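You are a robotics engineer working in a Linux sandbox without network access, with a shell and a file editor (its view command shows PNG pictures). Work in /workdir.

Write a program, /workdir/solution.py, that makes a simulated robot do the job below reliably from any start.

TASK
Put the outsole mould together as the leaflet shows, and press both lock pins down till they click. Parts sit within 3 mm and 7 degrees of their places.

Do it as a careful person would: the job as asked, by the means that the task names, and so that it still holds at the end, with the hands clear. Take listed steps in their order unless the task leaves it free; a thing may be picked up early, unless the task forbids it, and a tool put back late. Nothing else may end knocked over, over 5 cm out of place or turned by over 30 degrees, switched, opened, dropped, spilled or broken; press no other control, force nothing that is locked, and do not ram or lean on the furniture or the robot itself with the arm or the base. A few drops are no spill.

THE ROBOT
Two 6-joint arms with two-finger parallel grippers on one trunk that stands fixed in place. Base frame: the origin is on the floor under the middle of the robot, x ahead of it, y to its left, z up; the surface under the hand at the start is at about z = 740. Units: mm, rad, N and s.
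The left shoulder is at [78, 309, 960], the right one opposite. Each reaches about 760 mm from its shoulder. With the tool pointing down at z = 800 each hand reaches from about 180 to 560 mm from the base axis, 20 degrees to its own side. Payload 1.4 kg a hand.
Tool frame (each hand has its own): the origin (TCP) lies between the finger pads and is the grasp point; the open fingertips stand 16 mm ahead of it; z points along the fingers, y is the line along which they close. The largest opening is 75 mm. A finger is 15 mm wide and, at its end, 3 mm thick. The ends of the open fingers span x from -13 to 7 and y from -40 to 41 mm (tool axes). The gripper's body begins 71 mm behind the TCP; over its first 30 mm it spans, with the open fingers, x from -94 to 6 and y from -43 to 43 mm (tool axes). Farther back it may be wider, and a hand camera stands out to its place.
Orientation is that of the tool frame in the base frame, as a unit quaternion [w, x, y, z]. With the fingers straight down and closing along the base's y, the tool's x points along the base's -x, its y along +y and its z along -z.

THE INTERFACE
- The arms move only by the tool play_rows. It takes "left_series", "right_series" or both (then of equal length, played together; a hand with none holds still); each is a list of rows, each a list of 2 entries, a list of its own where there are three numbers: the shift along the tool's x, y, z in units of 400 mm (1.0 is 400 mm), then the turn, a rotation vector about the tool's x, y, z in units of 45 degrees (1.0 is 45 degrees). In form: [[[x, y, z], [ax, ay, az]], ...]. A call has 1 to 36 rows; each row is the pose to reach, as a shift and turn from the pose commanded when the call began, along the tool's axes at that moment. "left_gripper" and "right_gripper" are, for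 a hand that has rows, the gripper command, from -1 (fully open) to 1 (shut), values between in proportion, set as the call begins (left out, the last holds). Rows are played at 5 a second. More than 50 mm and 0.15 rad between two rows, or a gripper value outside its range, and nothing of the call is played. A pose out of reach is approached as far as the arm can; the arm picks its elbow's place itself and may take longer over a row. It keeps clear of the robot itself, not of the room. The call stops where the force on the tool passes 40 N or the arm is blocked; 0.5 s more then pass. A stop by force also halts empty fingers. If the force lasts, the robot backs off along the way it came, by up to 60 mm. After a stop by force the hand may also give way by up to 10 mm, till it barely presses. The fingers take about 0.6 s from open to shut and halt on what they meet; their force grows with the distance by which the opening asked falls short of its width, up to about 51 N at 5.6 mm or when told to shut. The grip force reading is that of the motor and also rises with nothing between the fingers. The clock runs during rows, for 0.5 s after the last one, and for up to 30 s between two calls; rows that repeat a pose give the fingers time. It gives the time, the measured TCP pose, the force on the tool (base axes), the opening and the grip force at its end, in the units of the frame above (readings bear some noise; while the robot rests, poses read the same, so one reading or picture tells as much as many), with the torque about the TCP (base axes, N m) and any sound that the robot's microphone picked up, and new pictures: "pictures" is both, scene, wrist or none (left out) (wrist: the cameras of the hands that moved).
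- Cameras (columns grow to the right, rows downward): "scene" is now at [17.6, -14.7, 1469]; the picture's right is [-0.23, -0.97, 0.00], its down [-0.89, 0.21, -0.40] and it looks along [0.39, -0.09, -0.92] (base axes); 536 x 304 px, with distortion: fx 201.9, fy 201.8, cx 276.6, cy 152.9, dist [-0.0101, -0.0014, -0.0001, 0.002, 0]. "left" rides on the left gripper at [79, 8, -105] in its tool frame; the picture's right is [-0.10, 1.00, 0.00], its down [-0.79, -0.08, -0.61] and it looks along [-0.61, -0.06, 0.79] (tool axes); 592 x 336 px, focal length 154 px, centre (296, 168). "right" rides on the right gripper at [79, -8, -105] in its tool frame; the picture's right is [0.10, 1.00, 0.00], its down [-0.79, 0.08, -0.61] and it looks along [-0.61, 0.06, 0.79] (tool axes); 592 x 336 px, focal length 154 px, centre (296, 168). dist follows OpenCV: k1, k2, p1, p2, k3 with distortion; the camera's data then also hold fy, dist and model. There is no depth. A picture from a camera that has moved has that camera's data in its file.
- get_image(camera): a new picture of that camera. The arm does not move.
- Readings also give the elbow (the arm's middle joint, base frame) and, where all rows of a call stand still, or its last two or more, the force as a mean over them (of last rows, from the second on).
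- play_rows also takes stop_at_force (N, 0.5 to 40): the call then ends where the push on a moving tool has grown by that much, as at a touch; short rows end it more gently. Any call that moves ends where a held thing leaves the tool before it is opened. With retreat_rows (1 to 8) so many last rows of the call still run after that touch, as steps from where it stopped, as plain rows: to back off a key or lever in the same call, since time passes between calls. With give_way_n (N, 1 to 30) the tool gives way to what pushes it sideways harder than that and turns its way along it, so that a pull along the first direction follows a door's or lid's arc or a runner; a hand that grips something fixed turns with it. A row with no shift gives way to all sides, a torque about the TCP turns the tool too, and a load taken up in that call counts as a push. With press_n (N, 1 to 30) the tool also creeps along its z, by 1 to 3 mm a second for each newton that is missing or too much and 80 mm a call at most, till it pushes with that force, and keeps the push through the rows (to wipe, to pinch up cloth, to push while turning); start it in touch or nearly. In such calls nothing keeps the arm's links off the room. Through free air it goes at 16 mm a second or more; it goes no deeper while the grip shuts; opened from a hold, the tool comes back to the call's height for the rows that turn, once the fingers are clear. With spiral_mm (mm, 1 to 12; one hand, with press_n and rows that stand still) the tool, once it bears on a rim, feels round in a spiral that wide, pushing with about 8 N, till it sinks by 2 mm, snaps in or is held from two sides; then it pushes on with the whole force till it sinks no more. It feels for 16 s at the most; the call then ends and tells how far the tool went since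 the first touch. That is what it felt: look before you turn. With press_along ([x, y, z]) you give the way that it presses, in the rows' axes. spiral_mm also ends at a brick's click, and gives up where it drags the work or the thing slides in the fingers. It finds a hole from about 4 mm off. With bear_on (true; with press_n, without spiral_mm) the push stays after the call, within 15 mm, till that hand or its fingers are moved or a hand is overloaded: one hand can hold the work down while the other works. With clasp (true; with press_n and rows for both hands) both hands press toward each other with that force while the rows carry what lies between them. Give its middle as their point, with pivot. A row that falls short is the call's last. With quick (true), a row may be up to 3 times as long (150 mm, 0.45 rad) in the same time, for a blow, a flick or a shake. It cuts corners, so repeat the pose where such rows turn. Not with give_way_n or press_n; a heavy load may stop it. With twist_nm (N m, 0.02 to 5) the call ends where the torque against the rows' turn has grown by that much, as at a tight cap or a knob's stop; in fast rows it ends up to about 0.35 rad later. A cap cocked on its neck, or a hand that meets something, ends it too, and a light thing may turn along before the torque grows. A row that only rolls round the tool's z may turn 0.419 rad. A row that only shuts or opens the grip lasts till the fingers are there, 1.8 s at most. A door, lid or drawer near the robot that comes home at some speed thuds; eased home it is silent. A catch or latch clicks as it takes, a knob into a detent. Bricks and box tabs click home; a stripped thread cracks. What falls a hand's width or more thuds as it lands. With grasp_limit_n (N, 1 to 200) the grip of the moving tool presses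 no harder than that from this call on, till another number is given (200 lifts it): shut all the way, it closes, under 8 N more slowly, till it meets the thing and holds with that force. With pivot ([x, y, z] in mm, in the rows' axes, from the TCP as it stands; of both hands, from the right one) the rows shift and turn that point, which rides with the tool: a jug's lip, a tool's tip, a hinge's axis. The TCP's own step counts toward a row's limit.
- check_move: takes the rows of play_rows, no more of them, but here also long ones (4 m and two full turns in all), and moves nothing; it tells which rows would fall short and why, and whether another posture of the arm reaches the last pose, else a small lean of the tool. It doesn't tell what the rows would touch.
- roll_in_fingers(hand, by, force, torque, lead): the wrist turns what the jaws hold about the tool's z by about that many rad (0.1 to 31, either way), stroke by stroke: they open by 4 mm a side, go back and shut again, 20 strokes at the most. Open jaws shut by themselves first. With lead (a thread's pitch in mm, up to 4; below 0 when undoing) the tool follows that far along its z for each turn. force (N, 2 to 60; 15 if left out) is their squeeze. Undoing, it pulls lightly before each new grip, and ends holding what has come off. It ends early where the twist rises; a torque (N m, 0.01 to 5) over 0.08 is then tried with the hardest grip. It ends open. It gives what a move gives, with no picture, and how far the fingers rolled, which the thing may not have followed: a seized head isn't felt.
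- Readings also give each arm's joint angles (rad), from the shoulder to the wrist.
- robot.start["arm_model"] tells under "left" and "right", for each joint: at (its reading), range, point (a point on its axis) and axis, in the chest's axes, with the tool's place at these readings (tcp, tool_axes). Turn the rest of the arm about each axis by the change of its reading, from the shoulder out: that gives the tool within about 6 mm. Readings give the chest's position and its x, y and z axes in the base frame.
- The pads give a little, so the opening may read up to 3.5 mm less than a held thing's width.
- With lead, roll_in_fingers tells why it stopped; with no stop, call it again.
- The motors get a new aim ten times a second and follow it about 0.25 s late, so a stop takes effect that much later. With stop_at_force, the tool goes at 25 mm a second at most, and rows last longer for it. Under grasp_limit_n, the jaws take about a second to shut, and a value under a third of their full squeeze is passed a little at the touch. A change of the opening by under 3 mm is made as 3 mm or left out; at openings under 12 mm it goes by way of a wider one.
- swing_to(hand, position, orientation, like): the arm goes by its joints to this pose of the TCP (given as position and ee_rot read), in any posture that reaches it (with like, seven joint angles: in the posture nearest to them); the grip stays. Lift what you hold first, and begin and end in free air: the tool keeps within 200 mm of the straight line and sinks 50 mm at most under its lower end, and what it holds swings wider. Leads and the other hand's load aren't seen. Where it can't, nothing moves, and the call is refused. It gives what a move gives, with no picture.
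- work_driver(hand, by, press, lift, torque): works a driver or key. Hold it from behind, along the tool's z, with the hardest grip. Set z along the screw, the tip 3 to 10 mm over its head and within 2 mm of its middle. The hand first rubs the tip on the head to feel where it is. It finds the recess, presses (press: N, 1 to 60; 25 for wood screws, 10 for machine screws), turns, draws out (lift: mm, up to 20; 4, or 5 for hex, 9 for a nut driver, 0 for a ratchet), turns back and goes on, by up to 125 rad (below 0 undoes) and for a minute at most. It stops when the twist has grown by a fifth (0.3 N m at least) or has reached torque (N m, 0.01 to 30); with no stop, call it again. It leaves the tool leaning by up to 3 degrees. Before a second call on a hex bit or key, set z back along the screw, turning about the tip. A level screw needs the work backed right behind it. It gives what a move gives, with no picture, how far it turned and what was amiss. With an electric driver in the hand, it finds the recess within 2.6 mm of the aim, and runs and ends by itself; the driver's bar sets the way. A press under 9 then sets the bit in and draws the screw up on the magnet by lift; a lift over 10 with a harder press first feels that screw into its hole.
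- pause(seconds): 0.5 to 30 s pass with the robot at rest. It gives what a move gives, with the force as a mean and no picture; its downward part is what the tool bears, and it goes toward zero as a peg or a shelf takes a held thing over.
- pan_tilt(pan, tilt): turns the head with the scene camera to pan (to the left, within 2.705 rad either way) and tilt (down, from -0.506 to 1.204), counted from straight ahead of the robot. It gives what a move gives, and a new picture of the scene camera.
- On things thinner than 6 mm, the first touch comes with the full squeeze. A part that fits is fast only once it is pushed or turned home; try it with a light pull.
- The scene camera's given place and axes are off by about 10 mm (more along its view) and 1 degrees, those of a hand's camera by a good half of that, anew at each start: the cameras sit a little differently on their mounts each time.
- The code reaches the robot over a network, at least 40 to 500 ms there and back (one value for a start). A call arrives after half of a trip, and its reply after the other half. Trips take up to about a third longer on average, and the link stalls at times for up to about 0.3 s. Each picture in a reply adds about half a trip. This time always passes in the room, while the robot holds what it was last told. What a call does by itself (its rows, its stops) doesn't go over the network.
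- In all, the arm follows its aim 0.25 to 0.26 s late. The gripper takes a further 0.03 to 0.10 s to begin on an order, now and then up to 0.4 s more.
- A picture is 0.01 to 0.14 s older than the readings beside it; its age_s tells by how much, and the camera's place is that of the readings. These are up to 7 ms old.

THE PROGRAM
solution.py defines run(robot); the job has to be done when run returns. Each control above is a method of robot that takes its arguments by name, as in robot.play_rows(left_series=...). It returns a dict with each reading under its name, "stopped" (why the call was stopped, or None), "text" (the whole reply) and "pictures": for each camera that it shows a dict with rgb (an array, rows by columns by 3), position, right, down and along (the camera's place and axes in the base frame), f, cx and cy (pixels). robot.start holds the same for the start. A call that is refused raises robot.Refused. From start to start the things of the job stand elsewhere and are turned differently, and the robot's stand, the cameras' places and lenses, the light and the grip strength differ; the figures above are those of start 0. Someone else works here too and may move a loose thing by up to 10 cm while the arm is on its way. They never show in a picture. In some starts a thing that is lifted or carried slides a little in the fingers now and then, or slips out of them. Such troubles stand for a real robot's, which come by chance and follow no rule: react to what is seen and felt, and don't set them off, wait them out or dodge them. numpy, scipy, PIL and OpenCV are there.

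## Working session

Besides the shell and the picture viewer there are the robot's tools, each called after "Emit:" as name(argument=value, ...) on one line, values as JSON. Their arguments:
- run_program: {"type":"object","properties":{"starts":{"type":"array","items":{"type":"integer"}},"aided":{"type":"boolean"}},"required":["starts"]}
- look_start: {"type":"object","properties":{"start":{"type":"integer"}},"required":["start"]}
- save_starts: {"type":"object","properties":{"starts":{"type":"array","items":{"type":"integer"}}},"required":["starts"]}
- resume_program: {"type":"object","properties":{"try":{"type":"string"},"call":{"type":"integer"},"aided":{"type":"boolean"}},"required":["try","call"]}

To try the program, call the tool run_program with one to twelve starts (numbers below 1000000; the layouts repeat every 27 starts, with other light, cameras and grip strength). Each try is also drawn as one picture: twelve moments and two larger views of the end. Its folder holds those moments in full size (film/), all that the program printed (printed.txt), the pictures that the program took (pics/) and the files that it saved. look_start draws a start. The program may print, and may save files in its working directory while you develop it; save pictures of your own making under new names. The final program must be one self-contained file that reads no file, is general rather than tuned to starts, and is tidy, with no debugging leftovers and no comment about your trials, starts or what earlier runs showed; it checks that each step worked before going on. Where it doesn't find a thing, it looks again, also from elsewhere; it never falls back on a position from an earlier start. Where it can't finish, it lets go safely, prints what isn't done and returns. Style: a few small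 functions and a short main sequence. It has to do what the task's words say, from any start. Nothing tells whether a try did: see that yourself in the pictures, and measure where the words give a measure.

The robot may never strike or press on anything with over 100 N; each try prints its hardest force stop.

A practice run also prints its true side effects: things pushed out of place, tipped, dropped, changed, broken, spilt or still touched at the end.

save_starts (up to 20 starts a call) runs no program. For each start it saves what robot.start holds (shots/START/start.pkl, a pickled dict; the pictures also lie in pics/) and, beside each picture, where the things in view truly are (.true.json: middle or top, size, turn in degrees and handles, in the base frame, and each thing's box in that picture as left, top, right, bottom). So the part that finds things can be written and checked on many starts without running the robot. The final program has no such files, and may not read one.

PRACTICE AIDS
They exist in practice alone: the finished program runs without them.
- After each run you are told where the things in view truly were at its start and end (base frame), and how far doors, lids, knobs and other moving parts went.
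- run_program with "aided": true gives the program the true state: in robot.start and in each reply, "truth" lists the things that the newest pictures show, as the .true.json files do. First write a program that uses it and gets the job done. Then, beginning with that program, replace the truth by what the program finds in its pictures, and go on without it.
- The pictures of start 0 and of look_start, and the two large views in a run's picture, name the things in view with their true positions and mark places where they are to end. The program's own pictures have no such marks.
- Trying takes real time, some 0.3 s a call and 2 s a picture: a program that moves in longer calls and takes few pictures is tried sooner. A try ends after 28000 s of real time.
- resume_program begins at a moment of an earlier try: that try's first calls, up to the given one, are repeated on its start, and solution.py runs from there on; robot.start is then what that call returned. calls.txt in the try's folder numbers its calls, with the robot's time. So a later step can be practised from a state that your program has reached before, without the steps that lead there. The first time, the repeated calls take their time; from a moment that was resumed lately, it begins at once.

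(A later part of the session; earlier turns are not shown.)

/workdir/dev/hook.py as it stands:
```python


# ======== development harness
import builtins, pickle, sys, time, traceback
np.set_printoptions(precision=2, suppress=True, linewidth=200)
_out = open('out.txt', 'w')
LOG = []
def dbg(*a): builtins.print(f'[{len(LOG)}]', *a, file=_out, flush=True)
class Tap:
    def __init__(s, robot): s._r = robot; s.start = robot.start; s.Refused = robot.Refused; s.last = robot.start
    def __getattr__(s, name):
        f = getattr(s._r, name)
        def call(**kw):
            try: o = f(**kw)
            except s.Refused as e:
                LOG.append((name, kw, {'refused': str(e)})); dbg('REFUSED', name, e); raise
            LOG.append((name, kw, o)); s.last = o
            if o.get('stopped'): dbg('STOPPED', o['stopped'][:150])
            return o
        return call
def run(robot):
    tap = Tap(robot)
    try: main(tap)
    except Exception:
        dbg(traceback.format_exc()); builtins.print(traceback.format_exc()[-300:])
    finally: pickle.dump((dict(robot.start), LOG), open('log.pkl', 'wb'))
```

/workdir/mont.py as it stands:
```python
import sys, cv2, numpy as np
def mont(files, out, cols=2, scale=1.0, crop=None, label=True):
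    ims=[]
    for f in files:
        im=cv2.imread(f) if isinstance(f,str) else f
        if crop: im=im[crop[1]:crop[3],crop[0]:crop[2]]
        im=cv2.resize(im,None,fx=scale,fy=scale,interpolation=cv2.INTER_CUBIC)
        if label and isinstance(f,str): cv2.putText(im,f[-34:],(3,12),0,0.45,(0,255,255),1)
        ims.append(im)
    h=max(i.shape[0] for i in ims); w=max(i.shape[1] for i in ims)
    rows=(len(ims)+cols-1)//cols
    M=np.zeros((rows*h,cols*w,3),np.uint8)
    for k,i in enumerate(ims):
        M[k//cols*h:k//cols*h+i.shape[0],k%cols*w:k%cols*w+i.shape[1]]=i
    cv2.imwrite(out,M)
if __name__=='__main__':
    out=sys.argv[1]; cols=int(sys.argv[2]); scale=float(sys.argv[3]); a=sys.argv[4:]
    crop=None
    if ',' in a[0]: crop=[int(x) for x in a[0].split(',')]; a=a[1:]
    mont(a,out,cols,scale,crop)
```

```bash
cd /workdir && ls && ls src dev runs && wc -l src/*.py dev/*.py && cat mk.sh && cat src/10_geometry.py src/20_shapes.py
```

```text
__pycache__
cal1.py
cal2.py
cal3.py
core.py
dev
fing.py
fitbase.py
kin.py
mk.sh
mont.py
ortho.py
pics
pl.py
rect.py
runs
shots
solution.py
src
start0
t1.py
t2.py
t3.py
t4.py
t5.py
t6.py
t7.py
t8.py
trk.py
v
dev:
base0.py
base1.py
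e1.py
hook.py
quiet.py

runs:
002_start1
003_start7
004_start7
006_start7
007_start3
007_start7
008_start3
009_start7
010_start0
010_start10
010_start13
010_start2
010_start3
010_start8
011_start8

src:
10_geometry.py
20_shapes.py
30_vision.py
40_filter.py
50_arm.py
  143 src/10_geometry.py
  156 src/20_shapes.py
  160 src/30_vision.py
  246 src/40_filter.py
   61 src/50_arm.py
   32 dev/base0.py
   73 dev/base1.py
   14 dev/e1.py
   26 dev/hook.py
    2 dev/quiet.py
  913 total
#!/bin/bash
cd /workdir; cat src/*.py dev/hook.py "$@" > solution.py; python3 -m py_compile solution.py
"""Assembles the outsole mould as its leaflet shows and presses both lock pins home.

All places are in the mould's frame: the origin lies on the table under the middle of the base,
x runs from heel to toe, y away from the robot and z up. Units are mm and rad.

The hand cameras are the only measure of place. Known shapes are fitted to the edges in every
picture, and one Kalman filter keeps both the parts' poses and the errors of each arm.
"""
import math

import cv2
import numpy as np
from scipy.interpolate import CubicSpline
from scipy.spatial.transform import Rotation

DEG = math.pi / 180
UP = np.array([0.0, 0.0, 1.0])
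norm = np.linalg.norm


class Trouble(Exception):
    """A step did not work."""


# ---------------------------------------------------------------- geometry

def rot_x(a):
    c, s = math.cos(a), math.sin(a)
    return np.array([[1, 0, 0], [0, c, -s], [0, s, c]])


def rot_y(a):
    c, s = math.cos(a), math.sin(a)
    return np.array([[c, 0, s], [0, 1, 0], [-s, 0, c]])


def rot_z(a):
    c, s = math.cos(a), math.sin(a)
    return np.array([[c, -s, 0], [s, c, 0], [0, 0, 1]])


def rotation(vector):
    return cv2.Rodrigues(np.array(vector, float))[0]


def rotation_vector(matrix):
    return Rotation.from_matrix(matrix).as_rotvec()


def pose(place=(0, 0, 0), axes=np.eye(3)):
    matrix = np.eye(4)
    matrix[:3, :3], matrix[:3, 3] = axes, place
    return matrix


def inverse(matrix):
    return pose(-matrix[:3, :3].T @ matrix[:3, 3], matrix[:3, :3].T)


def moved(matrix, points):
    return np.asarray(points) @ matrix[:3, :3].T + matrix[:3, 3]


def nudged(matrix, twist):
    """The pose shifted by twist[:3] and turned about its own origin by twist[3:]."""
    return pose(matrix[:3, 3] + twist[:3], rotation(twist[3:]) @ matrix[:3, :3])


def twist_between(start, end):
    return np.r_[end[:3, 3] - start[:3, 3], rotation_vector(end[:3, :3] @ start[:3, :3].T)]


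def raised(matrix, height):
    return pose(UP * height) @ matrix


def heading(matrix, axis=0):
    return math.atan2(matrix[1, axis], matrix[0, axis])


def wrapped(angle):
    return (angle + math.pi) % (2 * math.pi) - math.pi


def unit(vectors):
    return vectors / np.maximum(norm(vectors, axis=-1, keepdims=True), 1e-9)


def hand_axes(yaw, pitch):
    """Fingers down, closing level, and leaning by pitch towards the heading yaw."""
    return rot_z(yaw) @ rot_y(-pitch) @ np.diag([-1.0, 1.0, -1.0])


# ---------------------------------------------------------------- arm kinematics

JOINTS = [(rot_z, 2, (20, 0, 0)), (rot_y, 1, (0, 0, 264)), (rot_y, 1, (245, 0, 60)),
          (rot_y, 1, (74, 0, 0)), (rot_z, 2, (35.3, 0, 0)), (rot_x, 0, (131, 0, -44))]
FLANGE = rot_y(90 * DEG)
JOINT_LOW = np.array([-2.5, -1.535, -1.535, -1.535, -1.535, -2.059])
JOINT_HIGH = np.array([2.5, 2.059, 1.483, 1.535, 1.535, 2.059])


def chain(angles):
    """The tool's pose from the shoulder, and each joint's axis and a point on it."""
    place, axes, pivots, spindles = np.zeros(3), np.eye(3), [], []
    for angle, (turn, axis, link) in zip(angles, JOINTS):
        pivots.append(place)
        spindles.append(axes[:, axis])
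        axes = axes @ turn(angle)
        place = place + axes @ link
    return pose(place, axes @ FLANGE), np.array(spindles), np.array(pivots)


def jacobian(angles):
    tool, spindles, pivots = chain(angles)
    return np.vstack([np.cross(spindles, tool[:3, 3] - pivots).T, spindles.T])


def joint_angles(tool):
    """The joint angles for a tool pose given from the shoulder, or None if it is too far."""
    wrist = tool[:3, 3] - tool[:3, :3] @ (44, 0, 166.3)
    swing = math.atan2(wrist[1], wrist[0])
    axes = rot_z(-swing) @ tool[:3, :3] @ FLANGE.T
    dip = math.atan2(-axes[2, 0], axes[0, 0])
    out, up = math.hypot(*wrist[:2]) - 20 - 74 * math.cos(dip), wrist[2] + 74 * math.sin(dip)
    forearm = math.hypot(245, 60)
    cosine = (out ** 2 + up ** 2 - 264 ** 2 - forearm ** 2) / (2 * 264 * forearm)
    if abs(cosine) > 0.985:
        return None
    bend = math.acos(cosine)
    shoulder = math.atan2(out, up) - math.atan2(forearm * math.sin(bend), 264 + forearm * cosine)
    elbow = bend - math.atan2(245, 60)
    return np.array([swing, shoulder, elbow, dip - shoulder - elbow,
                     math.asin(max(-1, min(1, axes[1, 0]))), math.atan2(-axes[1, 2], axes[1, 1])])


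def gravity_torques(angles):
    """Roughly what the arm's own weight asks of each joint, in N m."""
    tool, spindles, pivots = chain(angles)
    centres = np.vstack([(pivots[1:4] + pivots[2:5]) / 2, pivots[4], moved(tool, (-35, 0, -90))])
    weights = np.array([14.4, 9.6, 4.6, 3.9, 7.8])[:, None] * -UP / 1000
    return np.array([0] + [np.cross(centres[j - 1:] - pivots[j], weights[j - 1:]).sum(0) @ spindles[j]
                           for j in range(1, 6)])


# ---------------------------------------------------------------- shapes

def circle(radius, x=0.0, y=0.0):
    angles = np.linspace(0, 2 * math.pi, int(12 + 1.5 * radius), endpoint=False)
    radius /= math.cos(angles[1] / 2)
    return np.c_[x + radius * np.cos(angles), y + radius * np.sin(angles)]


def rectangle(length, width, x=0.0, y=0.0):
    return np.array([[-1, -1], [1, -1], [1, 1], [-1, 1]]) * (length / 2, width / 2) + (x, y)


def subdivided(outline, step):
    ends = np.roll(outline, -1, 0)
    return np.vstack([np.linspace(a, b, int(norm(b - a) / step) + 1, endpoint=False)
                      for a, b in zip(outline, ends)])


class Prism:
    """An upright slab: a counter-clockwise outline with holes, between two heights.

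    tone names its colour, and shows tells whether its whole silhouette or only its top stands out.
    """

    def __init__(self, outline, bottom, top, tone, holes=(), shows='silhouette'):
        self.outline = subdivided(outline, 5)
        self.holes = [subdivided(hole[::-1], 5) for hole in holes]
        self.bottom, self.top, self.tone, self.shows = bottom, top, tone, shows
        self.corner = outline.min(0) - 4
        solid = np.zeros(np.ceil((outline.max(0) + 4 - self.corner) * 4).astype(int)[::-1], np.uint8)
        loops = [np.round((loop - self.corner) * 64).astype(np.int32) for loop in [outline, *holes]]
        cv2.fillPoly(solid, loops, 1, shift=4)
        self.field = (cv2.distanceTransform(1 - solid, cv2.DIST_L2, 5)
                      - cv2.distanceTransform(solid, cv2.DIST_L2, 5)) / 4

    def distance(self, points):
        """How far the points lie outside the slab; below zero inside it."""
        cells = (points[..., :2] - self.corner) * 4
        inside = np.clip(cells, 0, np.array(self.field.shape[::-1]) - 1)
        column, row = np.moveaxis(np.round(inside).astype(int), -1, 0)
        beside = self.field[row, column] + norm(cells - inside, axis=-1) / 4
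        over = np.maximum(points[..., 2] - self.top, self.bottom - points[..., 2])
        return np.where(np.minimum(beside, over) > 0, np.hypot(beside, over), np.maximum(beside, over))

    def hides(self, points, eye):
        """Which of the points this slab hides from the eye."""
        rays = eye - points
        low = np.r_[self.outline.min(0), self.bottom]
        high = np.r_[self.outline.max(0), self.top]
        crossings = (np.array([low, high])[:, None] - points) / np.where(np.abs(rays) < 1e-6, 1e-6, rays)
        enter, leave = np.maximum(crossings.min(0).max(1), 0), np.minimum(crossings.max(0).min(1), 1)
        hidden = enter < leave
        steps = np.linspace(enter[hidden], leave[hidden], 14)[1:-1, :, None]
        hidden[hidden] = (self.distance(points[hidden] + steps * rays[hidden]) < -0.7).any(0)
        return hidden

    def edges(self, eye):
        """Points on the edges that the eye may see, with each edge's direction and outer side."""
        found = []
        for loop in [self.outline] + self.holes * int(eye[2] > self.top):
            ends = np.roll(loop, -1, 0)
            middles, along = (loop + ends) / 2, np.c_[unit(ends - loop), np.zeros(len(loop))]
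            outward = np.cross(along, UP)
            facing = ((eye[:2] - middles) * outward[:, :2]).sum(1) > 0
            top = np.hstack([middles, np.full((len(loop), 1), self.top), along, outward])
            if loop is not self.outline:
                found.append(np.c_[top, np.ones(len(top))])
                continue
            if self.shows == 'top':
                rim = top[np.full(len(top), eye[2] > self.top)]
            else:
                top[:, 8] = 1
                bottom = np.hstack([middles, np.full((len(loop), 1), self.bottom), along, outward - UP])
                corners = np.flatnonzero(facing != np.roll(facing, 1))
                sides = [[*loop[k], z, *UP, *(outward[k] + outward[k - 1])] for k in corners
                         for z in np.arange(self.bottom + 1.5, self.top - 1, 3)]
                rim = np.vstack([top[facing != (eye[2] > self.top)], bottom[facing != (eye[2] < self.bottom)],
                                 np.reshape(sides, (-1, 9))])
            found.append(np.c_[rim, np.zeros(len(rim))])
        return np.vstack(found)


SOLE = np.array([
    (-75.8, 0), (-74.5, -7.5), (-70, -14.7), (-61.7, -20), (-50, -22.2), (-35, -21.8), (-20, -21.2),
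    (-5, -22.3), (10, -25.8), (25, -29.7), (38, -30.8), (50, -30), (60, -27), (70, -19), (74.7, -10.8),
    (75.8, -3.3), (74.7, 4), (70, 13), (60, 22), (50, 27), (40, 29.5), (30, 30.3), (18.3, 29.7),
    (5, 27.3), (-10, 24.3), (-25, 23), (-35, 22.4), (-45, 22.6), (-55, 21.8), (-63.3, 18.8), (-70, 14.2),
    (-74.2, 7.5)])


def sole(grown):
    """The pocket's outline, grown by a margin."""
    loop = np.vstack([SOLE, SOLE[0]])
    lengths = np.r_[0, np.cumsum(norm(np.diff(loop, axis=0), axis=1))]
    curve = CubicSpline(lengths, loop, bc_type='periodic')
    steps = np.linspace(0, lengths[-1], 110, endpoint=False)
    return curve(steps) + grown * unit(curve(steps, 1))[:, ::-1] * (1, -1)


def cut(outline, start, end):
    """The part of an outline between two values of x."""
    for limit, side in ((start, 1), (end, -1)):
        kept = []
        for a, b in zip(outline, np.roll(outline, -1, 0)):
            if side * (a[0] - limit) >= 0:
                kept.append(a)
            if (a[0] - limit) * (b[0] - limit) < 0:
                kept.append(a + (b - a) * (limit - a[0]) / (b[0] - a[0]))
        outline = np.array(kept)
    return outline


def eared_sole():
    """The outline of frame and lid: the sole with an ear for the pins at each end."""
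    rim, ear = sole(7.4), 12.6
    angles = np.linspace(-90, 90, 11) * DEG
    tip = np.c_[120 + ear * np.cos(angles), ear * np.sin(angles)]
    near = cut(rim[:, ::-1], -99, -ear)[:, ::-1]
    far = cut(rim[:, ::-1], ear, 99)[:, ::-1]
    near, far = np.roll(near, -near[:, 0].argmin(), 0), np.roll(far, -far[:, 0].argmax(), 0)
    return np.vstack([near, tip, far, -tip])


BASE_TOP, POCKET_FLOOR, LID_TOP, RACK_TOP = 28, 24, 58, 34
GUIDE_X, LOCK_X, STAMP_X, BUSH_X, VENT_X = 94.8, 119.9, -10.8, -36.5, (-66.8, 58)
PLATE_X = {'heel': (-75, -30.2), 'arch': (-29.3, 7.3), 'ball': (8.2, 41.6), 'toe': (42.5, 75)}
RACK_SEATS = {'vent': (-129, -95), 'bush': (-55,), 'guide pin': (79, 119)}


def plate(name, holes=()):
    outline = cut(sole(-0.9), *PLATE_X[name])
    return Prism(outline - (np.mean(PLATE_X[name]), 0), 0, 14, 'green', holes)


PIN_HOLES = [circle(radius, side * x) for radius, x in ((5, GUIDE_X), (4, LOCK_X)) for side in (-1, 1)]
LID_HOLES = [circle(5.3, BUSH_X)] + [circle(3.6, x) for x in VENT_X]
SHAPES = {
    'base': [Prism(rectangle(300, 120), POCKET_FLOOR, BASE_TOP, 'pale', PIN_HOLES + [sole(0)], 'top'),
             Prism(rectangle(300, 120), 0, POCKET_FLOOR, None, PIN_HOLES + [circle(6.3, STAMP_X)])],
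    'stamp': [Prism(circle(5.6), 0, 21, 'yellow')],
    'heel': [plate('heel'), Prism(circle(2.5), 14, 24, None)],
    'arch': [plate('arch', [circle(6.8)])],
    'ball': [plate('ball')],
    'toe': [plate('toe')],
    'filler': [Prism(circle(12), 0, 10, 'brown', [circle(3.2)])],
    'frame': [Prism(eared_sole(), 0, 22, 'pale', PIN_HOLES + [sole(0)], 'top')],
    'lid': [Prism(eared_sole(), 0, 8, 'pale', PIN_HOLES + LID_HOLES, 'top'),
            Prism(rectangle(36, 12.5, 4.2), 8, 30, 'dark')],
    'rack': [Prism(rectangle(300, 36), 0, RACK_TOP, 'brown', [circle(4, -9), circle(4, 37)])],
    'guide pin': [Prism(circle(4.7), 0, 56, 'pale')],
    'vent': [Prism(circle(6.5), 7, 19.5, 'copper'), Prism(circle(3.1), 0, 7, None)],
    'bush': [Prism(circle(12), 7, 25.5, 'yellow'), Prism(circle(4.8), 0, 7, None)],
    'lock pin': [Prism(circle(10), 40, 60, 'red'), Prism(circle(3.6), 0, 40, 'pale')],
}
```

```bash
cd /workdir && cat src/30_vision.py src/40_filter.py
```

```text
# ---------------------------------------------------------------- pictures

FINGER_RIDGE = np.array([(6.9, 3.05, 14), (7, 7.4, -11), (7.3, 23.7, -50)])
FINGER_BACK = np.array([(-12.8, 0.92, 13), (-42.6, 0.92, -34)])
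FINGER_END = np.array([(6.9, 0.9, 16.1), (6.9, 1.8, 16.1)])


def finger_points(points, width, side):
    return (np.asarray(points, float) + (0, width / 2, 0)) * (1, side, 1)


def ramp(values, low, high):
    return np.clip((values - low) / (high - low), 0, 1).astype(np.float32)


def sampled(image, pixels):
    pixels = np.float32(pixels)
    return cv2.remap(image, pixels[..., 0], pixels[..., 1], cv2.INTER_CUBIC, borderMode=cv2.BORDER_REPLICATE)


class View:
    """A picture from a hand's camera, with its colours judged against the table's."""

    def __init__(self, arm, picture):
        self.arm, self.focal = arm, picture['f']
        self.centre = np.array([picture['cx'], picture['cy']]) - 0.5
        self.rgb = cv2.GaussianBlur(np.float32(picture['rgb']), (0, 0), 0.6)
        self.size = np.array(self.rgb.shape[1::-1])
        self.place()
        logs = np.log(self.rgb + 6)
        colour = np.dstack([logs[..., 0] - logs[..., 1], logs[..., 1] - logs[..., 2], logs[..., 1]])
        warm, yellow, light = np.moveaxis(colour - self.table_colour(colour), -1, 0)
        lit = ramp(light, -2.0, -1.4)
        self.tones = {
            'green': ramp(-warm, 0.15, 0.45),
            'pale': ramp(-yellow - warm, 0.08, 0.25) * ramp(warm, -0.4, -0.25) * lit,
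            'yellow': ramp(yellow, 0.15, 0.5) * ramp(yellow - warm, 0, 0.25),
            'brown': ramp(warm + yellow, 0.08, 0.24) * ramp(warm, 0.03, 0.1) * lit,
            'copper': ramp(warm, 0.25, 0.45),
            'red': ramp(warm - yellow, 0.4, 0.9),
            'dark': 1 - ramp(light, -1.3, -0.6)}

    def place(self):
        """Takes over the filter's present idea of the camera's pose."""
        self.tool, self.mount = self.arm.tool(), self.arm.mount()
        self.camera = self.tool @ self.mount
        mask = np.zeros(self.size[::-1], np.uint8)
        corners = [self.pixels(moved(self.tool, finger_points(
            [*FINGER_END, *FINGER_RIDGE, (9, 24, -72), (-55, 0, -56), *FINGER_BACK[::-1]], self.arm.width, side)))
            for side in (-1, 1)]
        body = self.pixels(moved(self.tool, [(7, -52, -56), (7, 52, -56), (25, 62, -95), (25, -62, -95)]))
        for polygon in corners + [body]:
            cv2.fillPoly(mask, [np.int32(np.round(polygon))], 1)
        self.open = cv2.dilate(mask, np.ones((5, 5), np.uint8)) == 0

    def table_colour(self, colour):
        """The commonest colour where the table should be; its hue is kept from picture to picture."""
        rows, columns = np.mgrid[4:self.size[1]:6, 4:self.size[0]:6]
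        spots = self.on_level(np.dstack([columns, rows]), 0)
        seen = colour[rows, columns][self.open[rows, columns] & (np.abs(spots[..., 0] + 80) < 450)
                                     & (np.abs(spots[..., 1] + 40) < 190)]
        hue = self.arm.table_hue
        if hue is None:
            hue = np.median(seen[seen[:, 2] > np.percentile(seen[:, 2], 40), :2], 0)
        alike = seen[norm(seen[:, :2] - hue, axis=1) < 0.08]
        if len(alike) > 150:
            self.arm.table_hue = np.median(alike[:, :2], 0)
            self.arm.table_light = np.percentile(alike[:, 2], 65)
        return np.float32([*self.arm.table_hue, self.arm.table_light])

    def pixels(self, points):
        local = moved(inverse(self.camera), points)
        return local[..., :2] / np.maximum(local[..., 2:], 1) * self.focal + self.centre

    def on_level(self, pixels, height):
        """Where the rays through the pixels meet the level plane at this height."""
        rays = np.concatenate([(pixels - self.centre) / self.focal, np.ones_like(pixels[..., :1])], -1)
        rays = rays @ self.camera[:3, :3].T
        return self.camera[:3, 3] + rays * (height - self.camera[2, 3]) / np.minimum(rays[..., 2:], -0.01)

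    def inside(self, pixels):
        return ((pixels > 3) & (pixels < self.size - 4)).all(-1)

    def shows(self, points):
        """Which points lie in the picture and are not behind the gripper."""
        pixels = self.pixels(points)
        shown = self.inside(pixels)
        shown[shown] = self.open[tuple(np.int32(np.round(pixels[shown])).T[::-1])]
        return shown

    def edge_offsets(self, pixels, normals, tone, spread):
        """How far along each normal the likeliest edge lies, and how clear it is (0 to 1).

        tone is the colour expected on the inner side, or None for an edge of any colours.
        """
        reach = min(2.5 * spread.max() + 1, 16)
        steps = np.arange(-reach - 2, reach + 2.01, 0.5)
        lines = pixels[:, None] + normals[:, None] * steps[:, None]
        colours = sampled(self.rgb, lines)
        rise = norm(colours[:, 2:] - colours[:, :-2], axis=2)
        level = (norm(colours[:, :-6], axis=2) + norm(colours[:, 6:], axis=2)) / 2 + 30
        before, here, after = rise[:, 1:-3], rise[:, 2:-2], rise[:, 3:-1]
        clear = ramp(here / level, 0.02, 0.16) * (here >= before) * (here > after)
        if tone:
            tones = sampled(self.tones[tone], lines)
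            clear = clear * ramp(tones[:, :-6] - tones[:, 6:], -0.05 if tone == 'pale' else 0.05, 0.4)
        steps = steps[3:-3]
        best = (clear * np.sqrt(here) * np.exp(-0.5 * (steps / spread[:, None]) ** 2)).argmax(1)
        before, here, after, clear = (a[np.arange(len(best)), best] for a in (before, here, after, clear))
        fine = 0.25 * (before - after) / np.minimum(before - 2 * here + after, -1e-6)
        return steps[best] + np.clip(fine, -0.5, 0.5), clear * (np.abs(steps[best]) < 2.5 * spread + 1)

    def plan_view(self, tone, middle, radius, height, step):
        """A tone on a level square seen from above: 1 where it is, -1 where not, 0 where unseen."""
        offsets = np.arange(-round(radius / step), round(radius / step) + 1) * step
        points = np.stack(np.broadcast_arrays(middle[0] + offsets, middle[1] + offsets[:, None], height), -1)
        return (2 * sampled(self.tones[tone], self.pixels(points)) - 1) * self.shows(points)

    def stencil(self, prism, where, height, radius, step):
        """Weights that add up to 1 over a plan view in which just this prism stands out."""
        side = 2 * round(radius / step) + 1
        eye, mask = self.camera[:3, 3], np.zeros((side, side), np.uint8)

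        def cells(loop, z):
            points = moved(where, np.c_[loop, np.full(len(loop), z)])
            flat = eye + (points - eye) * (height - eye[2]) / np.minimum(points[:, 2:] - eye[2], -5)
            return np.int32(np.round(((flat[:, :2] - where[:2, 3]) / step + side // 2) * 16))

        top = cells(prism.outline, prism.top)
        if prism.shows == 'top':
            cv2.fillPoly(mask, [top] + [cells(hole, prism.top) for hole in prism.holes
                                        if prism.bottom == 0], 1, shift=4)
        else:
            bottom = cells(prism.outline, prism.bottom)
            for share in np.linspace(0, 1, 7):
                cv2.fillPoly(mask, [np.int32(top + share * (bottom - top))], 1, shift=4)
        brush = cv2.getStructuringElement(cv2.MORPH_ELLIPSE, (7, 7))
        outer, inner = cv2.dilate(mask, brush) - mask, mask - cv2.erode(mask, brush, iterations=2)
        return np.float32(inner / max(inner.sum(), 1) - outer / max(outer.sum(), 1)) / 2

    def search(self, prisms, guess, radius, turns):
        """The best match for each turn about the vertical within a radius of a guess, best first."""
        prisms = [prism for prism in prisms if prism.tone]
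        size = max(norm(np.c_[p.outline, np.full(len(p.outline), p.top)], axis=1).max() for p in prisms)
        step = 2.0 if size > 100 else 1.0
        height = moved(guess, UP * prisms[0].top)[2]
        margin = size + 15
        views = [self.plan_view(prism.tone, guess[:2, 3], round(radius / step) * step + margin, height, step)
                 for prism in prisms]
        found = []
        for turn in turns:
            where = nudged(guess, np.r_[0, 0, 0, 0, 0, turn])
            scores = sum(share * cv2.matchTemplate(view, self.stencil(prism, where, height, margin, step),
                                                   cv2.TM_CCORR)
                         for share, prism, view in zip((1,) if len(prisms) == 1 else (0.7, 0.3), prisms, views))
            _, score, _, cell = cv2.minMaxLoc(scores)
            found.append((score, pose([*(np.array(cell) - len(scores) // 2) * step, 0]) @ where))
        return sorted(found, key=lambda match: -match[0])


# ---------------------------------------------------------------- what is where

ARM_ERRORS = {
    'stand': np.array([100, 100, 1.5, 0.15 * DEG, 0.15 * DEG, 1 * DEG]),
    'offset': np.array([1.5, 2, 2, 2.5, 2.5, 2.5]) * DEG,
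    'sag': np.array([0, 0.08, 0.15, 0.4, 0.4, 0.4]) * DEG,
    'play': np.array([0.05, 0.03, 0.03, 0.05, 0.05, 0.05]) * DEG,
    'lash': np.array([0, 0, 0, 0.08, 0.08, 0.08]) * DEG,
    'wobble': np.array([0.1, 0.08, 0.08, 0.15, 0.15, 0.15]) * DEG,
    'mount': np.array([6, 6, 8, 0.5 * DEG, 0.5 * DEG, 0.5 * DEG])}
USUAL_ERRORS = {
    'sag': np.array([0, 0.02, 0.04, 0.35, 0.45, 0.3]) * DEG,
    'play': np.array([-0.15, -0.02, 0, -0.03, -0.04, -0.03]) * DEG,
    'lash': np.array([0, 0, 0, 0.09, 0.08, 0.08]) * DEG}
TABLE_HEIGHT = 740


class ArmModel:
    """Where an arm's tool and camera truly are, given its joint readings."""

    def __init__(self, name, reading):
        self.name, self.side = name, 1 if name == 'left' else -1
        self.shoulder = pose((60, 300 * self.side, 960))
        self.stand = pose((0, -520, -TABLE_HEIGHT), rot_z(90 * DEG)) @ self.shoulder
        self.errors = {key: np.zeros(6) + USUAL_ERRORS.get(key, 0) for key in ARM_ERRORS}
        self.table_hue = self.table_light = self.angles = None
        self.direction, self.travel = np.zeros(6), np.zeros(6)
        self.read(reading)

    def read(self, reading):
        j, mirror = reading[self.name + '_joint angles'], -self.side
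        angles = np.array([mirror * j[0], j[1], j[3] - 90 * DEG, j[4], mirror * (90 * DEG - j[5]), mirror * j[6]])
        if self.angles is not None:
            self.direction = np.clip(self.direction + (angles - self.angles) / (0.2 * DEG), -1, 1)
            self.travel += np.abs(angles - self.angles)
        self.angles, self.width = angles, reading[self.name + '_width']

    def causes(self, angles):
        """What each kind of joint error is proportional to."""
        load = gravity_torques(angles)
        return {'offset': 1, 'sag': load, 'play': self.direction, 'lash': np.tanh(load / 0.08), 'wobble': 1}

    def bias(self, angles):
        return sum(self.errors[key] * cause for key, cause in self.causes(angles).items())

    def root(self):
        return nudged(self.stand, self.errors['stand'])

    def tool(self, angles=None):
        angles = self.angles if angles is None else angles
        return self.root() @ chain(angles + self.bias(angles))[0]

    def mount(self):
        along, right = np.array([-0.609, -0.06 * self.side, 0.791]), np.array([-0.098 * self.side, 0.995, 0])
        axes = Rotation.from_matrix(np.c_[right, np.cross(along, right), along]).as_matrix()
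        return nudged(pose((79.3, 7.8 * self.side, -105.4), axes), self.errors['mount'])


class Thing:
    """A part on the table or in the mould; while it is held, its pose is counted from the tool."""

    def __init__(self, name, where):
        self.name, self.prisms, self.pose, self.holder = name, SHAPES[name], where, None

    def where(self):
        return self.holder.tool() @ self.pose if self.holder else self.pose


class World:
    """A Kalman filter over the arms' errors and the things' poses, fed with edges in pictures."""

    def __init__(self, arms):
        self.arms, self.things, self.slots, self.covariance = arms, [], {}, np.zeros((0, 0))
        for arm in arms:
            for key, spread in ARM_ERRORS.items():
                self.doubt((arm, key), spread)
        self.base = self.add('base', pose(), np.zeros(6))

    def doubt(self, key, spread, afresh=False):
        """Adds uncertainty to an entry of the filter, or starts the entry afresh."""
        if key not in self.slots:
            self.slots[key] = slice(len(self.covariance), len(self.covariance) + len(spread))
            self.covariance = np.pad(self.covariance, (0, len(spread)))
        slot = self.slots[key]
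        if afresh:
            self.covariance[slot, :] = self.covariance[:, slot] = 0
        self.covariance[slot, slot] += np.diag(np.square(spread)) if np.ndim(spread) == 1 else spread @ spread.T

    def add(self, name, where, spread):
        self.things.append(Thing(name, where))
        self.doubt(self.things[-1], spread)
        return self.things[-1]

    def shift(self, change):
        for key, slot in self.slots.items():
            if isinstance(key, Thing):
                key.pose = nudged(key.pose, change[slot]) if change[slot].any() else key.pose
            else:
                key[0].errors[key[1]] += change[slot]

    def age(self, arm):
        """Lets the arm's wobble drift by as much as its joints have moved."""
        kept = np.exp(-0.03 - arm.travel.sum() / 2 - arm.travel / (0.05, 0.4, 0.4, 0.4, 0.2, 0.2))
        slot = self.slots[arm, 'wobble']
        self.covariance[slot, :] *= kept[:, None]
        self.covariance[:, slot] *= kept
        arm.errors['wobble'] *= kept
        self.doubt((arm, 'wobble'), ARM_ERRORS['wobble'] * np.sqrt(1 - kept ** 2))
        arm.travel = np.zeros(6)

    def tool_rates(self, arm):
        """The tool's twist for each entry of the filter."""
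        rates, root = np.zeros((6, len(self.covariance))), arm.root()
        joints = np.kron(np.eye(2), root[:3, :3]) @ jacobian(arm.angles + arm.bias(arm.angles))
        for key, cause in arm.causes(arm.angles).items():
            rates[:, self.slots[arm, key]] = joints * cause
        stand = np.eye(6)
        stand[:3, 3:] = np.cross(np.eye(3), arm.tool()[:3, 3] - root[:3, 3]).T
        rates[:, self.slots[arm, 'stand']] = stand
        return rates

    def visible_edges(self, view, thing):
        """Rows of point, direction and outer side for the thing's edges in view, and their tones."""
        where, eye = thing.where(), view.camera[:3, 3]
        rows, tones = [np.zeros((0, 9))], []
        for prism in thing.prisms:
            if prism.tone:
                edges = prism.edges(moved(inverse(where), eye))
                rows.append(edges[:, :9])
                tones += ['' if hole else prism.tone for hole in edges[:, 9]]
        rows = np.vstack(rows).reshape(-1, 3, 3) @ where[:3, :3].T
        rows[:, 0] += where[:3, 3]
        seen = view.shows(rows[:, 0])
        for other in self.things:
            back = inverse(other.where())
            if other is thing or self.may_hide(other, rows[seen, 0], eye):
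                for prism in other.prisms:
                    seen[seen] = ~prism.hides(moved(back, rows[seen, 0]), moved(back, eye))
        return rows[seen], np.array(tones, str)[seen]

    @staticmethod
    def may_hide(thing, points, eye):
        radius = max(np.abs(prism.outline).max() * 1.5 + prism.top for prism in thing.prisms)
        return (norm(np.cross(unit(points - eye), thing.where()[:3, 3] - eye), axis=1) < radius).any()

    @staticmethod
    def finger_edges(view):
        rows = []
        for side in (-1, 1):
            for line, outward in ((FINGER_RIDGE, (0.3, side, 0.5)), (FINGER_BACK, (-1, -side, 0.5)),
                                  (FINGER_END, (1, 0, 1))):
                line = finger_points(line, view.arm.width, side)
                for a, b in zip(line, line[1:]):
                    count = int(norm(b - a) / 6) + 3
                    rows += [(a + (b - a) * (k + 0.5) / count, unit(b - a), outward) for k in range(count)]
        rows = np.array(rows) @ view.tool[:3, :3].T
        rows[:, 0] += view.tool[:3, 3]
        return rows, np.full(len(rows), 'dark')

    def edge_rates(self, view, thing, rows):
        """Each edge's pixel and normal, and how far it moves for each entry of the filter."""
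        points, along, outward = rows.transpose(1, 0, 2)
        arm, axes, rays = view.arm, view.camera[:3, :3], points - view.camera[:3, 3]
        planes = np.cross(along, rays)
        planes *= np.sign((planes * outward).sum(1))[:, None] / norm(planes @ axes[:, :2], axis=1)[:, None]
        pixels, normals = view.pixels(points), planes @ axes[:, :2]
        gain = planes * view.focal / (rays @ axes[:, 2:])

        def about(frame, local):
            rates = np.hstack([gain, np.cross(points - frame[:3, 3], gain)])
            return rates @ np.kron(np.eye(2), view.tool[:3, :3]) if local else rates

        held = thing is None or thing.holder is arm
        rates = np.zeros((len(points), len(self.covariance)))
        if not held:
            rates -= about(view.tool, False) @ self.tool_rates(arm)
        if thing is not None:
            rates[:, self.slots[thing]] += about(thing.where(), held)
        rates[:, self.slots[arm, 'mount']] -= about(view.camera, True)
        return pixels, normals, rates

    def measure(self, view, thing, covariance, narrowing):
        """Looks for a thing's edges near their expected places; None stands for the fingers."""
        rows, tones = self.visible_edges(view, thing) if thing else self.finger_edges(view)
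        pixels, normals, rates = self.edge_rates(view, thing, rows)
        spread = np.clip(np.sqrt(np.abs((rates @ covariance * rates).sum(1))) * narrowing, 0.9, 6)
        offsets, clear = np.zeros((2, len(rows)))
        for tone in set(tones):
            k = tones == tone
            offsets[k], clear[k] = view.edge_offsets(pixels[k], normals[k], tone, spread[k])
        return rates, normals, offsets, clear, spread

    def observe(self, view, things, hint=None, commit=True):
        """Fits the things to the picture and tells for each what share of its edges was found.

        hint is an entry of the filter and a change to it from which the fit begins.
        """
        prior, total = self.covariance, np.zeros(len(self.covariance))
        if hint:
            total[self.slots[hint[0]]] = hint[1]
            self.shift(total)
            view.place()
        for narrowing in (1.3, 0.7, 0.35, 0.15, 0):
            measured = [self.measure(view, thing, prior, narrowing) for thing in things]
            step = np.zeros(len(prior))
            for round_ in range(3):
                weight, pull = np.zeros_like(prior), np.zeros(len(prior))
                for rates, normals, offsets, clear, spread in measured:
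                    misfit = (offsets - rates @ step) / (spread * (1.5, 0.8, 0.6)[round_])
                    shares = clear / (1 + misfit ** 2) / spread * min(2, 120 / (len(clear) + 1))
                    both = np.c_[rates, normals, np.ones(len(clear)), offsets]
                    sums = both.T @ (both * shares[:, None])
                    own = slice(len(prior), -1)
                    sums -= sums[:, own] @ np.linalg.solve(sums[own, own] + np.diag([40, 40, 6]), sums[own])
                    weight += sums[:len(prior), :len(prior)]
                    pull += sums[:len(prior), -1]
                posterior = np.linalg.solve(np.eye(len(prior)) + prior @ weight, prior)
                step = posterior @ (pull + weight @ total) - total
            self.shift(step)
            total += step
            view.place()
        if commit:
            self.covariance = (posterior + posterior.T) / 2
        return [float((clear * (np.abs(offsets - rates @ step) < 1)).sum() / max(len(clear), 8))
                for rates, _, offsets, clear, _ in measured]

    def find_fingers(self, view):
        """Learns how the camera sits on its mount from where the fingers stand in the picture."""
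        rows, _ = self.finger_edges(view)
        _, normals, _ = self.edge_rates(view, None, rows)
        shifts = np.mgrid[-18:19:2, -18:19:2, -22:23:2].reshape(3, -1).T
        pixels = view.pixels(rows[:, 0] - (shifts @ view.tool[:3, :3].T)[:, None])
        light = np.log(view.rgb[..., 1] + 10)
        contrast = np.clip(sampled(light, pixels + 2.5 * normals) - sampled(light, pixels - 2.5 * normals), -0.5, 0.5)
        hint = (view.arm, 'mount'), np.r_[shifts[contrast.sum(1).argmax()], 0, 0, 0]
        return self.observe(view, [None], hint)[0]

    def find_base(self, view, radius):
        """Ties the arm to the mould by the base in the picture; tells how well it was seen."""
        score, found = view.search(self.base.prisms, pose(), radius, np.arange(-12, 13, 3) * DEG)[0]
        if score < 0.4:
            return 0
        root = view.arm.root()
        return self.observe(view, [self.base], ((view.arm, 'stand'), twist_between(root, inverse(found) @ root)))[0]
```

```bash
cd /workdir && cat src/50_arm.py dev/hook.py dev/e1.py core.py
```

```text
# ---------------------------------------------------------------- moving an arm

STICKING = np.array([4.5, 13, 10, 8, 7, 6]) / 1000
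LEVERS = np.array([450, 450, 350, 240, 170, 100])


class Arm(ArmModel):
    """Moves an arm in its joints' terms, leading each joint by what its friction holds back."""

    def __init__(self, robot, name):
        super().__init__(name, robot.start)
        self.robot, self.aim, self.sound = robot, self.angles.copy(), ''
        self.leads = np.array([-STICKING, STICKING])

    def solve(self, tool, margin=0.05):
        """The joint readings at which the tool truly has this pose, or None."""
        angles = joint_angles(inverse(self.root()) @ tool)
        if angles is None:
            return None
        angles = angles - self.bias(angles)
        return angles if ((angles > JOINT_LOW + margin) & (angles < JOINT_HIGH - margin)).all() else None

    def rows(self, aims):
        start = inverse(chain(self.aim)[0])
        steps = [start @ chain(aim)[0] for aim in aims]
        return {self.name + '_series': [[list(step[:3, 3] / 400), list(rotation_vector(step[:3, :3]) / (45 * DEG))]
                                        for step in steps]}

    def play(self, aims, width=None, **options):
        """Plays rows through these joint aims."""
        while len(aims) > 36:
            self.play(aims[:36], width)
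            aims = aims[36:]
        if width is not None:
            options[self.name + '_gripper'] = float(np.clip(1 - width / 37.5, -1, 1))
        reply = self.robot.play_rows(**self.rows(aims), **options)
        self.aim = np.array(aims[-1])
        self.read(reply)
        return reply

    def sweep(self, goal, speed=35):
        """Joint aims that lead evenly from the present aim to the goal."""
        poses = [chain(self.aim + (goal - self.aim) * share)[0] for share in np.linspace(0, 1, 9)]
        twists = np.array([twist_between(a, b) for a, b in zip(poses, poses[1:])])
        count = 8 * max(norm(twists[:, :3], axis=1).max() / speed, norm(twists[:, 3:], axis=1).max() / 0.13)
        return list(np.linspace(self.aim, goal, int(count) + 2)[1:])

    def step_to(self, goal, rows=2, learn=True, **options):
        """A short move of the joints to the goal, with their friction made up for."""
        start, error = self.angles, goal - self.angles
        moving, way = np.abs(error) * LEVERS > 0.2, (error > 0).astype(int)
        lead = self.leads[way, range(6)]
        aims = [np.where(moving, start + error * share + lead, self.aim) for share in np.linspace(0, 1, rows + 1)[1:]]
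        reply = self.play(aims + aims[-1:], **options)
        if learn:
            stuck = np.abs(self.angles - start) < 0.0006
            seen = self.aim - self.angles + stuck * np.sign(error) * 0.001
            self.leads[way, range(6)] = np.where(moving, seen, lead)
        return reply


# ======== development harness
import builtins, pickle, sys, time, traceback
np.set_printoptions(precision=2, suppress=True, linewidth=200)
_out = open('out.txt', 'w')
LOG = []
def dbg(*a): builtins.print(f'[{len(LOG)}]', *a, file=_out, flush=True)
class Tap:
    def __init__(s, robot): s._r = robot; s.start = robot.start; s.Refused = robot.Refused; s.last = robot.start
    def __getattr__(s, name):
        f = getattr(s._r, name)
        def call(**kw):
            try: o = f(**kw)
            except s.Refused as e:
                LOG.append((name, kw, {'refused': str(e)})); dbg('REFUSED', name, e); raise
            LOG.append((name, kw, o)); s.last = o
            if o.get('stopped'): dbg('STOPPED', o['stopped'][:150])
            return o
        return call
def run(robot):
    tap = Tap(robot)
    try: main(tap)
    except Exception:
        dbg(traceback.format_exc()); builtins.print(traceback.format_exc()[-300:])
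    finally: pickle.dump((dict(robot.start), LOG), open('log.pkl', 'wb'))
def main(robot):
    A=Arm(robot,'right'); A.stand=A.shoulder; rng=np.random.default_rng(1)
    def quat(R): q=Rotation.from_matrix(R).as_quat(); return [q[3],*q[:3]]
    for p,yaw,pitch in [((430,-100,850),20,0),((560,-50,850),10,35),((300,-280,830),70,-10)]:
        T=pose(p,hand_axes(yaw*DEG,pitch*DEG)); q=joint_angles(inverse(A.shoulder)@T)
        o=robot.swing_to(hand='right',position=list(p),orientation=quat(T[:3,:3])); A.read(o); A.aim=q
        dbg('swing',o['t'],(A.aim-A.angles)*1e3, o['text'][-200:].replace('\n','|'))
        for k in range(10):
            G=nudged(T,np.r_[rng.normal(0,1.5,2),-3*k*(k%2),0,0,0]); g=joint_angles(inverse(A.shoulder)@G); s=''
            for it in range(4):
                A.step_to(g); e=twist_between(A.shoulder@chain(A.angles)[0],G); s+=f' |{np.round(e[:3],1)} {norm(e[3:])/DEG:.1f}'
            dbg(s,np.round(A.leads*1e3).astype(int).tolist())
    o=robot.check_move(**A.rows(A.sweep(np.array([5.5,-34.6,65.1,32.5,32.4,-46.5])*DEG))); dbg({k:v for k,v in o.items()})
    o=robot.check_move(**A.rows(A.sweep(A.aim+.1))); dbg({k:v for k,v in o.items()})
import glob,pickle,sys,time
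for f in sorted(glob.glob('/workdir/src/*.py')): exec(compile(open(f).read(),f,'exec'))
from mont import mont
np.set_printoptions(precision=2,suppress=True,linewidth=190)
def drawview(world,view,things,scale=2,gain=1.3,meas=False):
    im=cv2.resize(np.clip(view.rgb[...,::-1]*gain,0,255).astype(np.uint8),None,fx=scale,fy=scale,interpolation=cv2.INTER_CUBIC)
    for t in things:
        rows,tones=world.visible_edges(view,t) if t else world.finger_edges(view)
        if not len(rows): continue
        px=view.pixels(rows[:,0]); r,n,o,c,s=world.measure(view,t,world.covariance,0)
        for (x,y),oo,cc in zip(px,o,c):
            cv2.circle(im,(int(((x+.5)*scale-.5)*16),int(((y+.5)*scale-.5)*16)),12,(0,255,0) if cc>.3 and abs(oo)<1 else (0,0,255),-1,cv2.LINE_AA,4)
    return im
def robot2world(B): return pose((0,0,-740),rot_z(90*DEG))@pose((-B[0],-B[1]-12,0))
```

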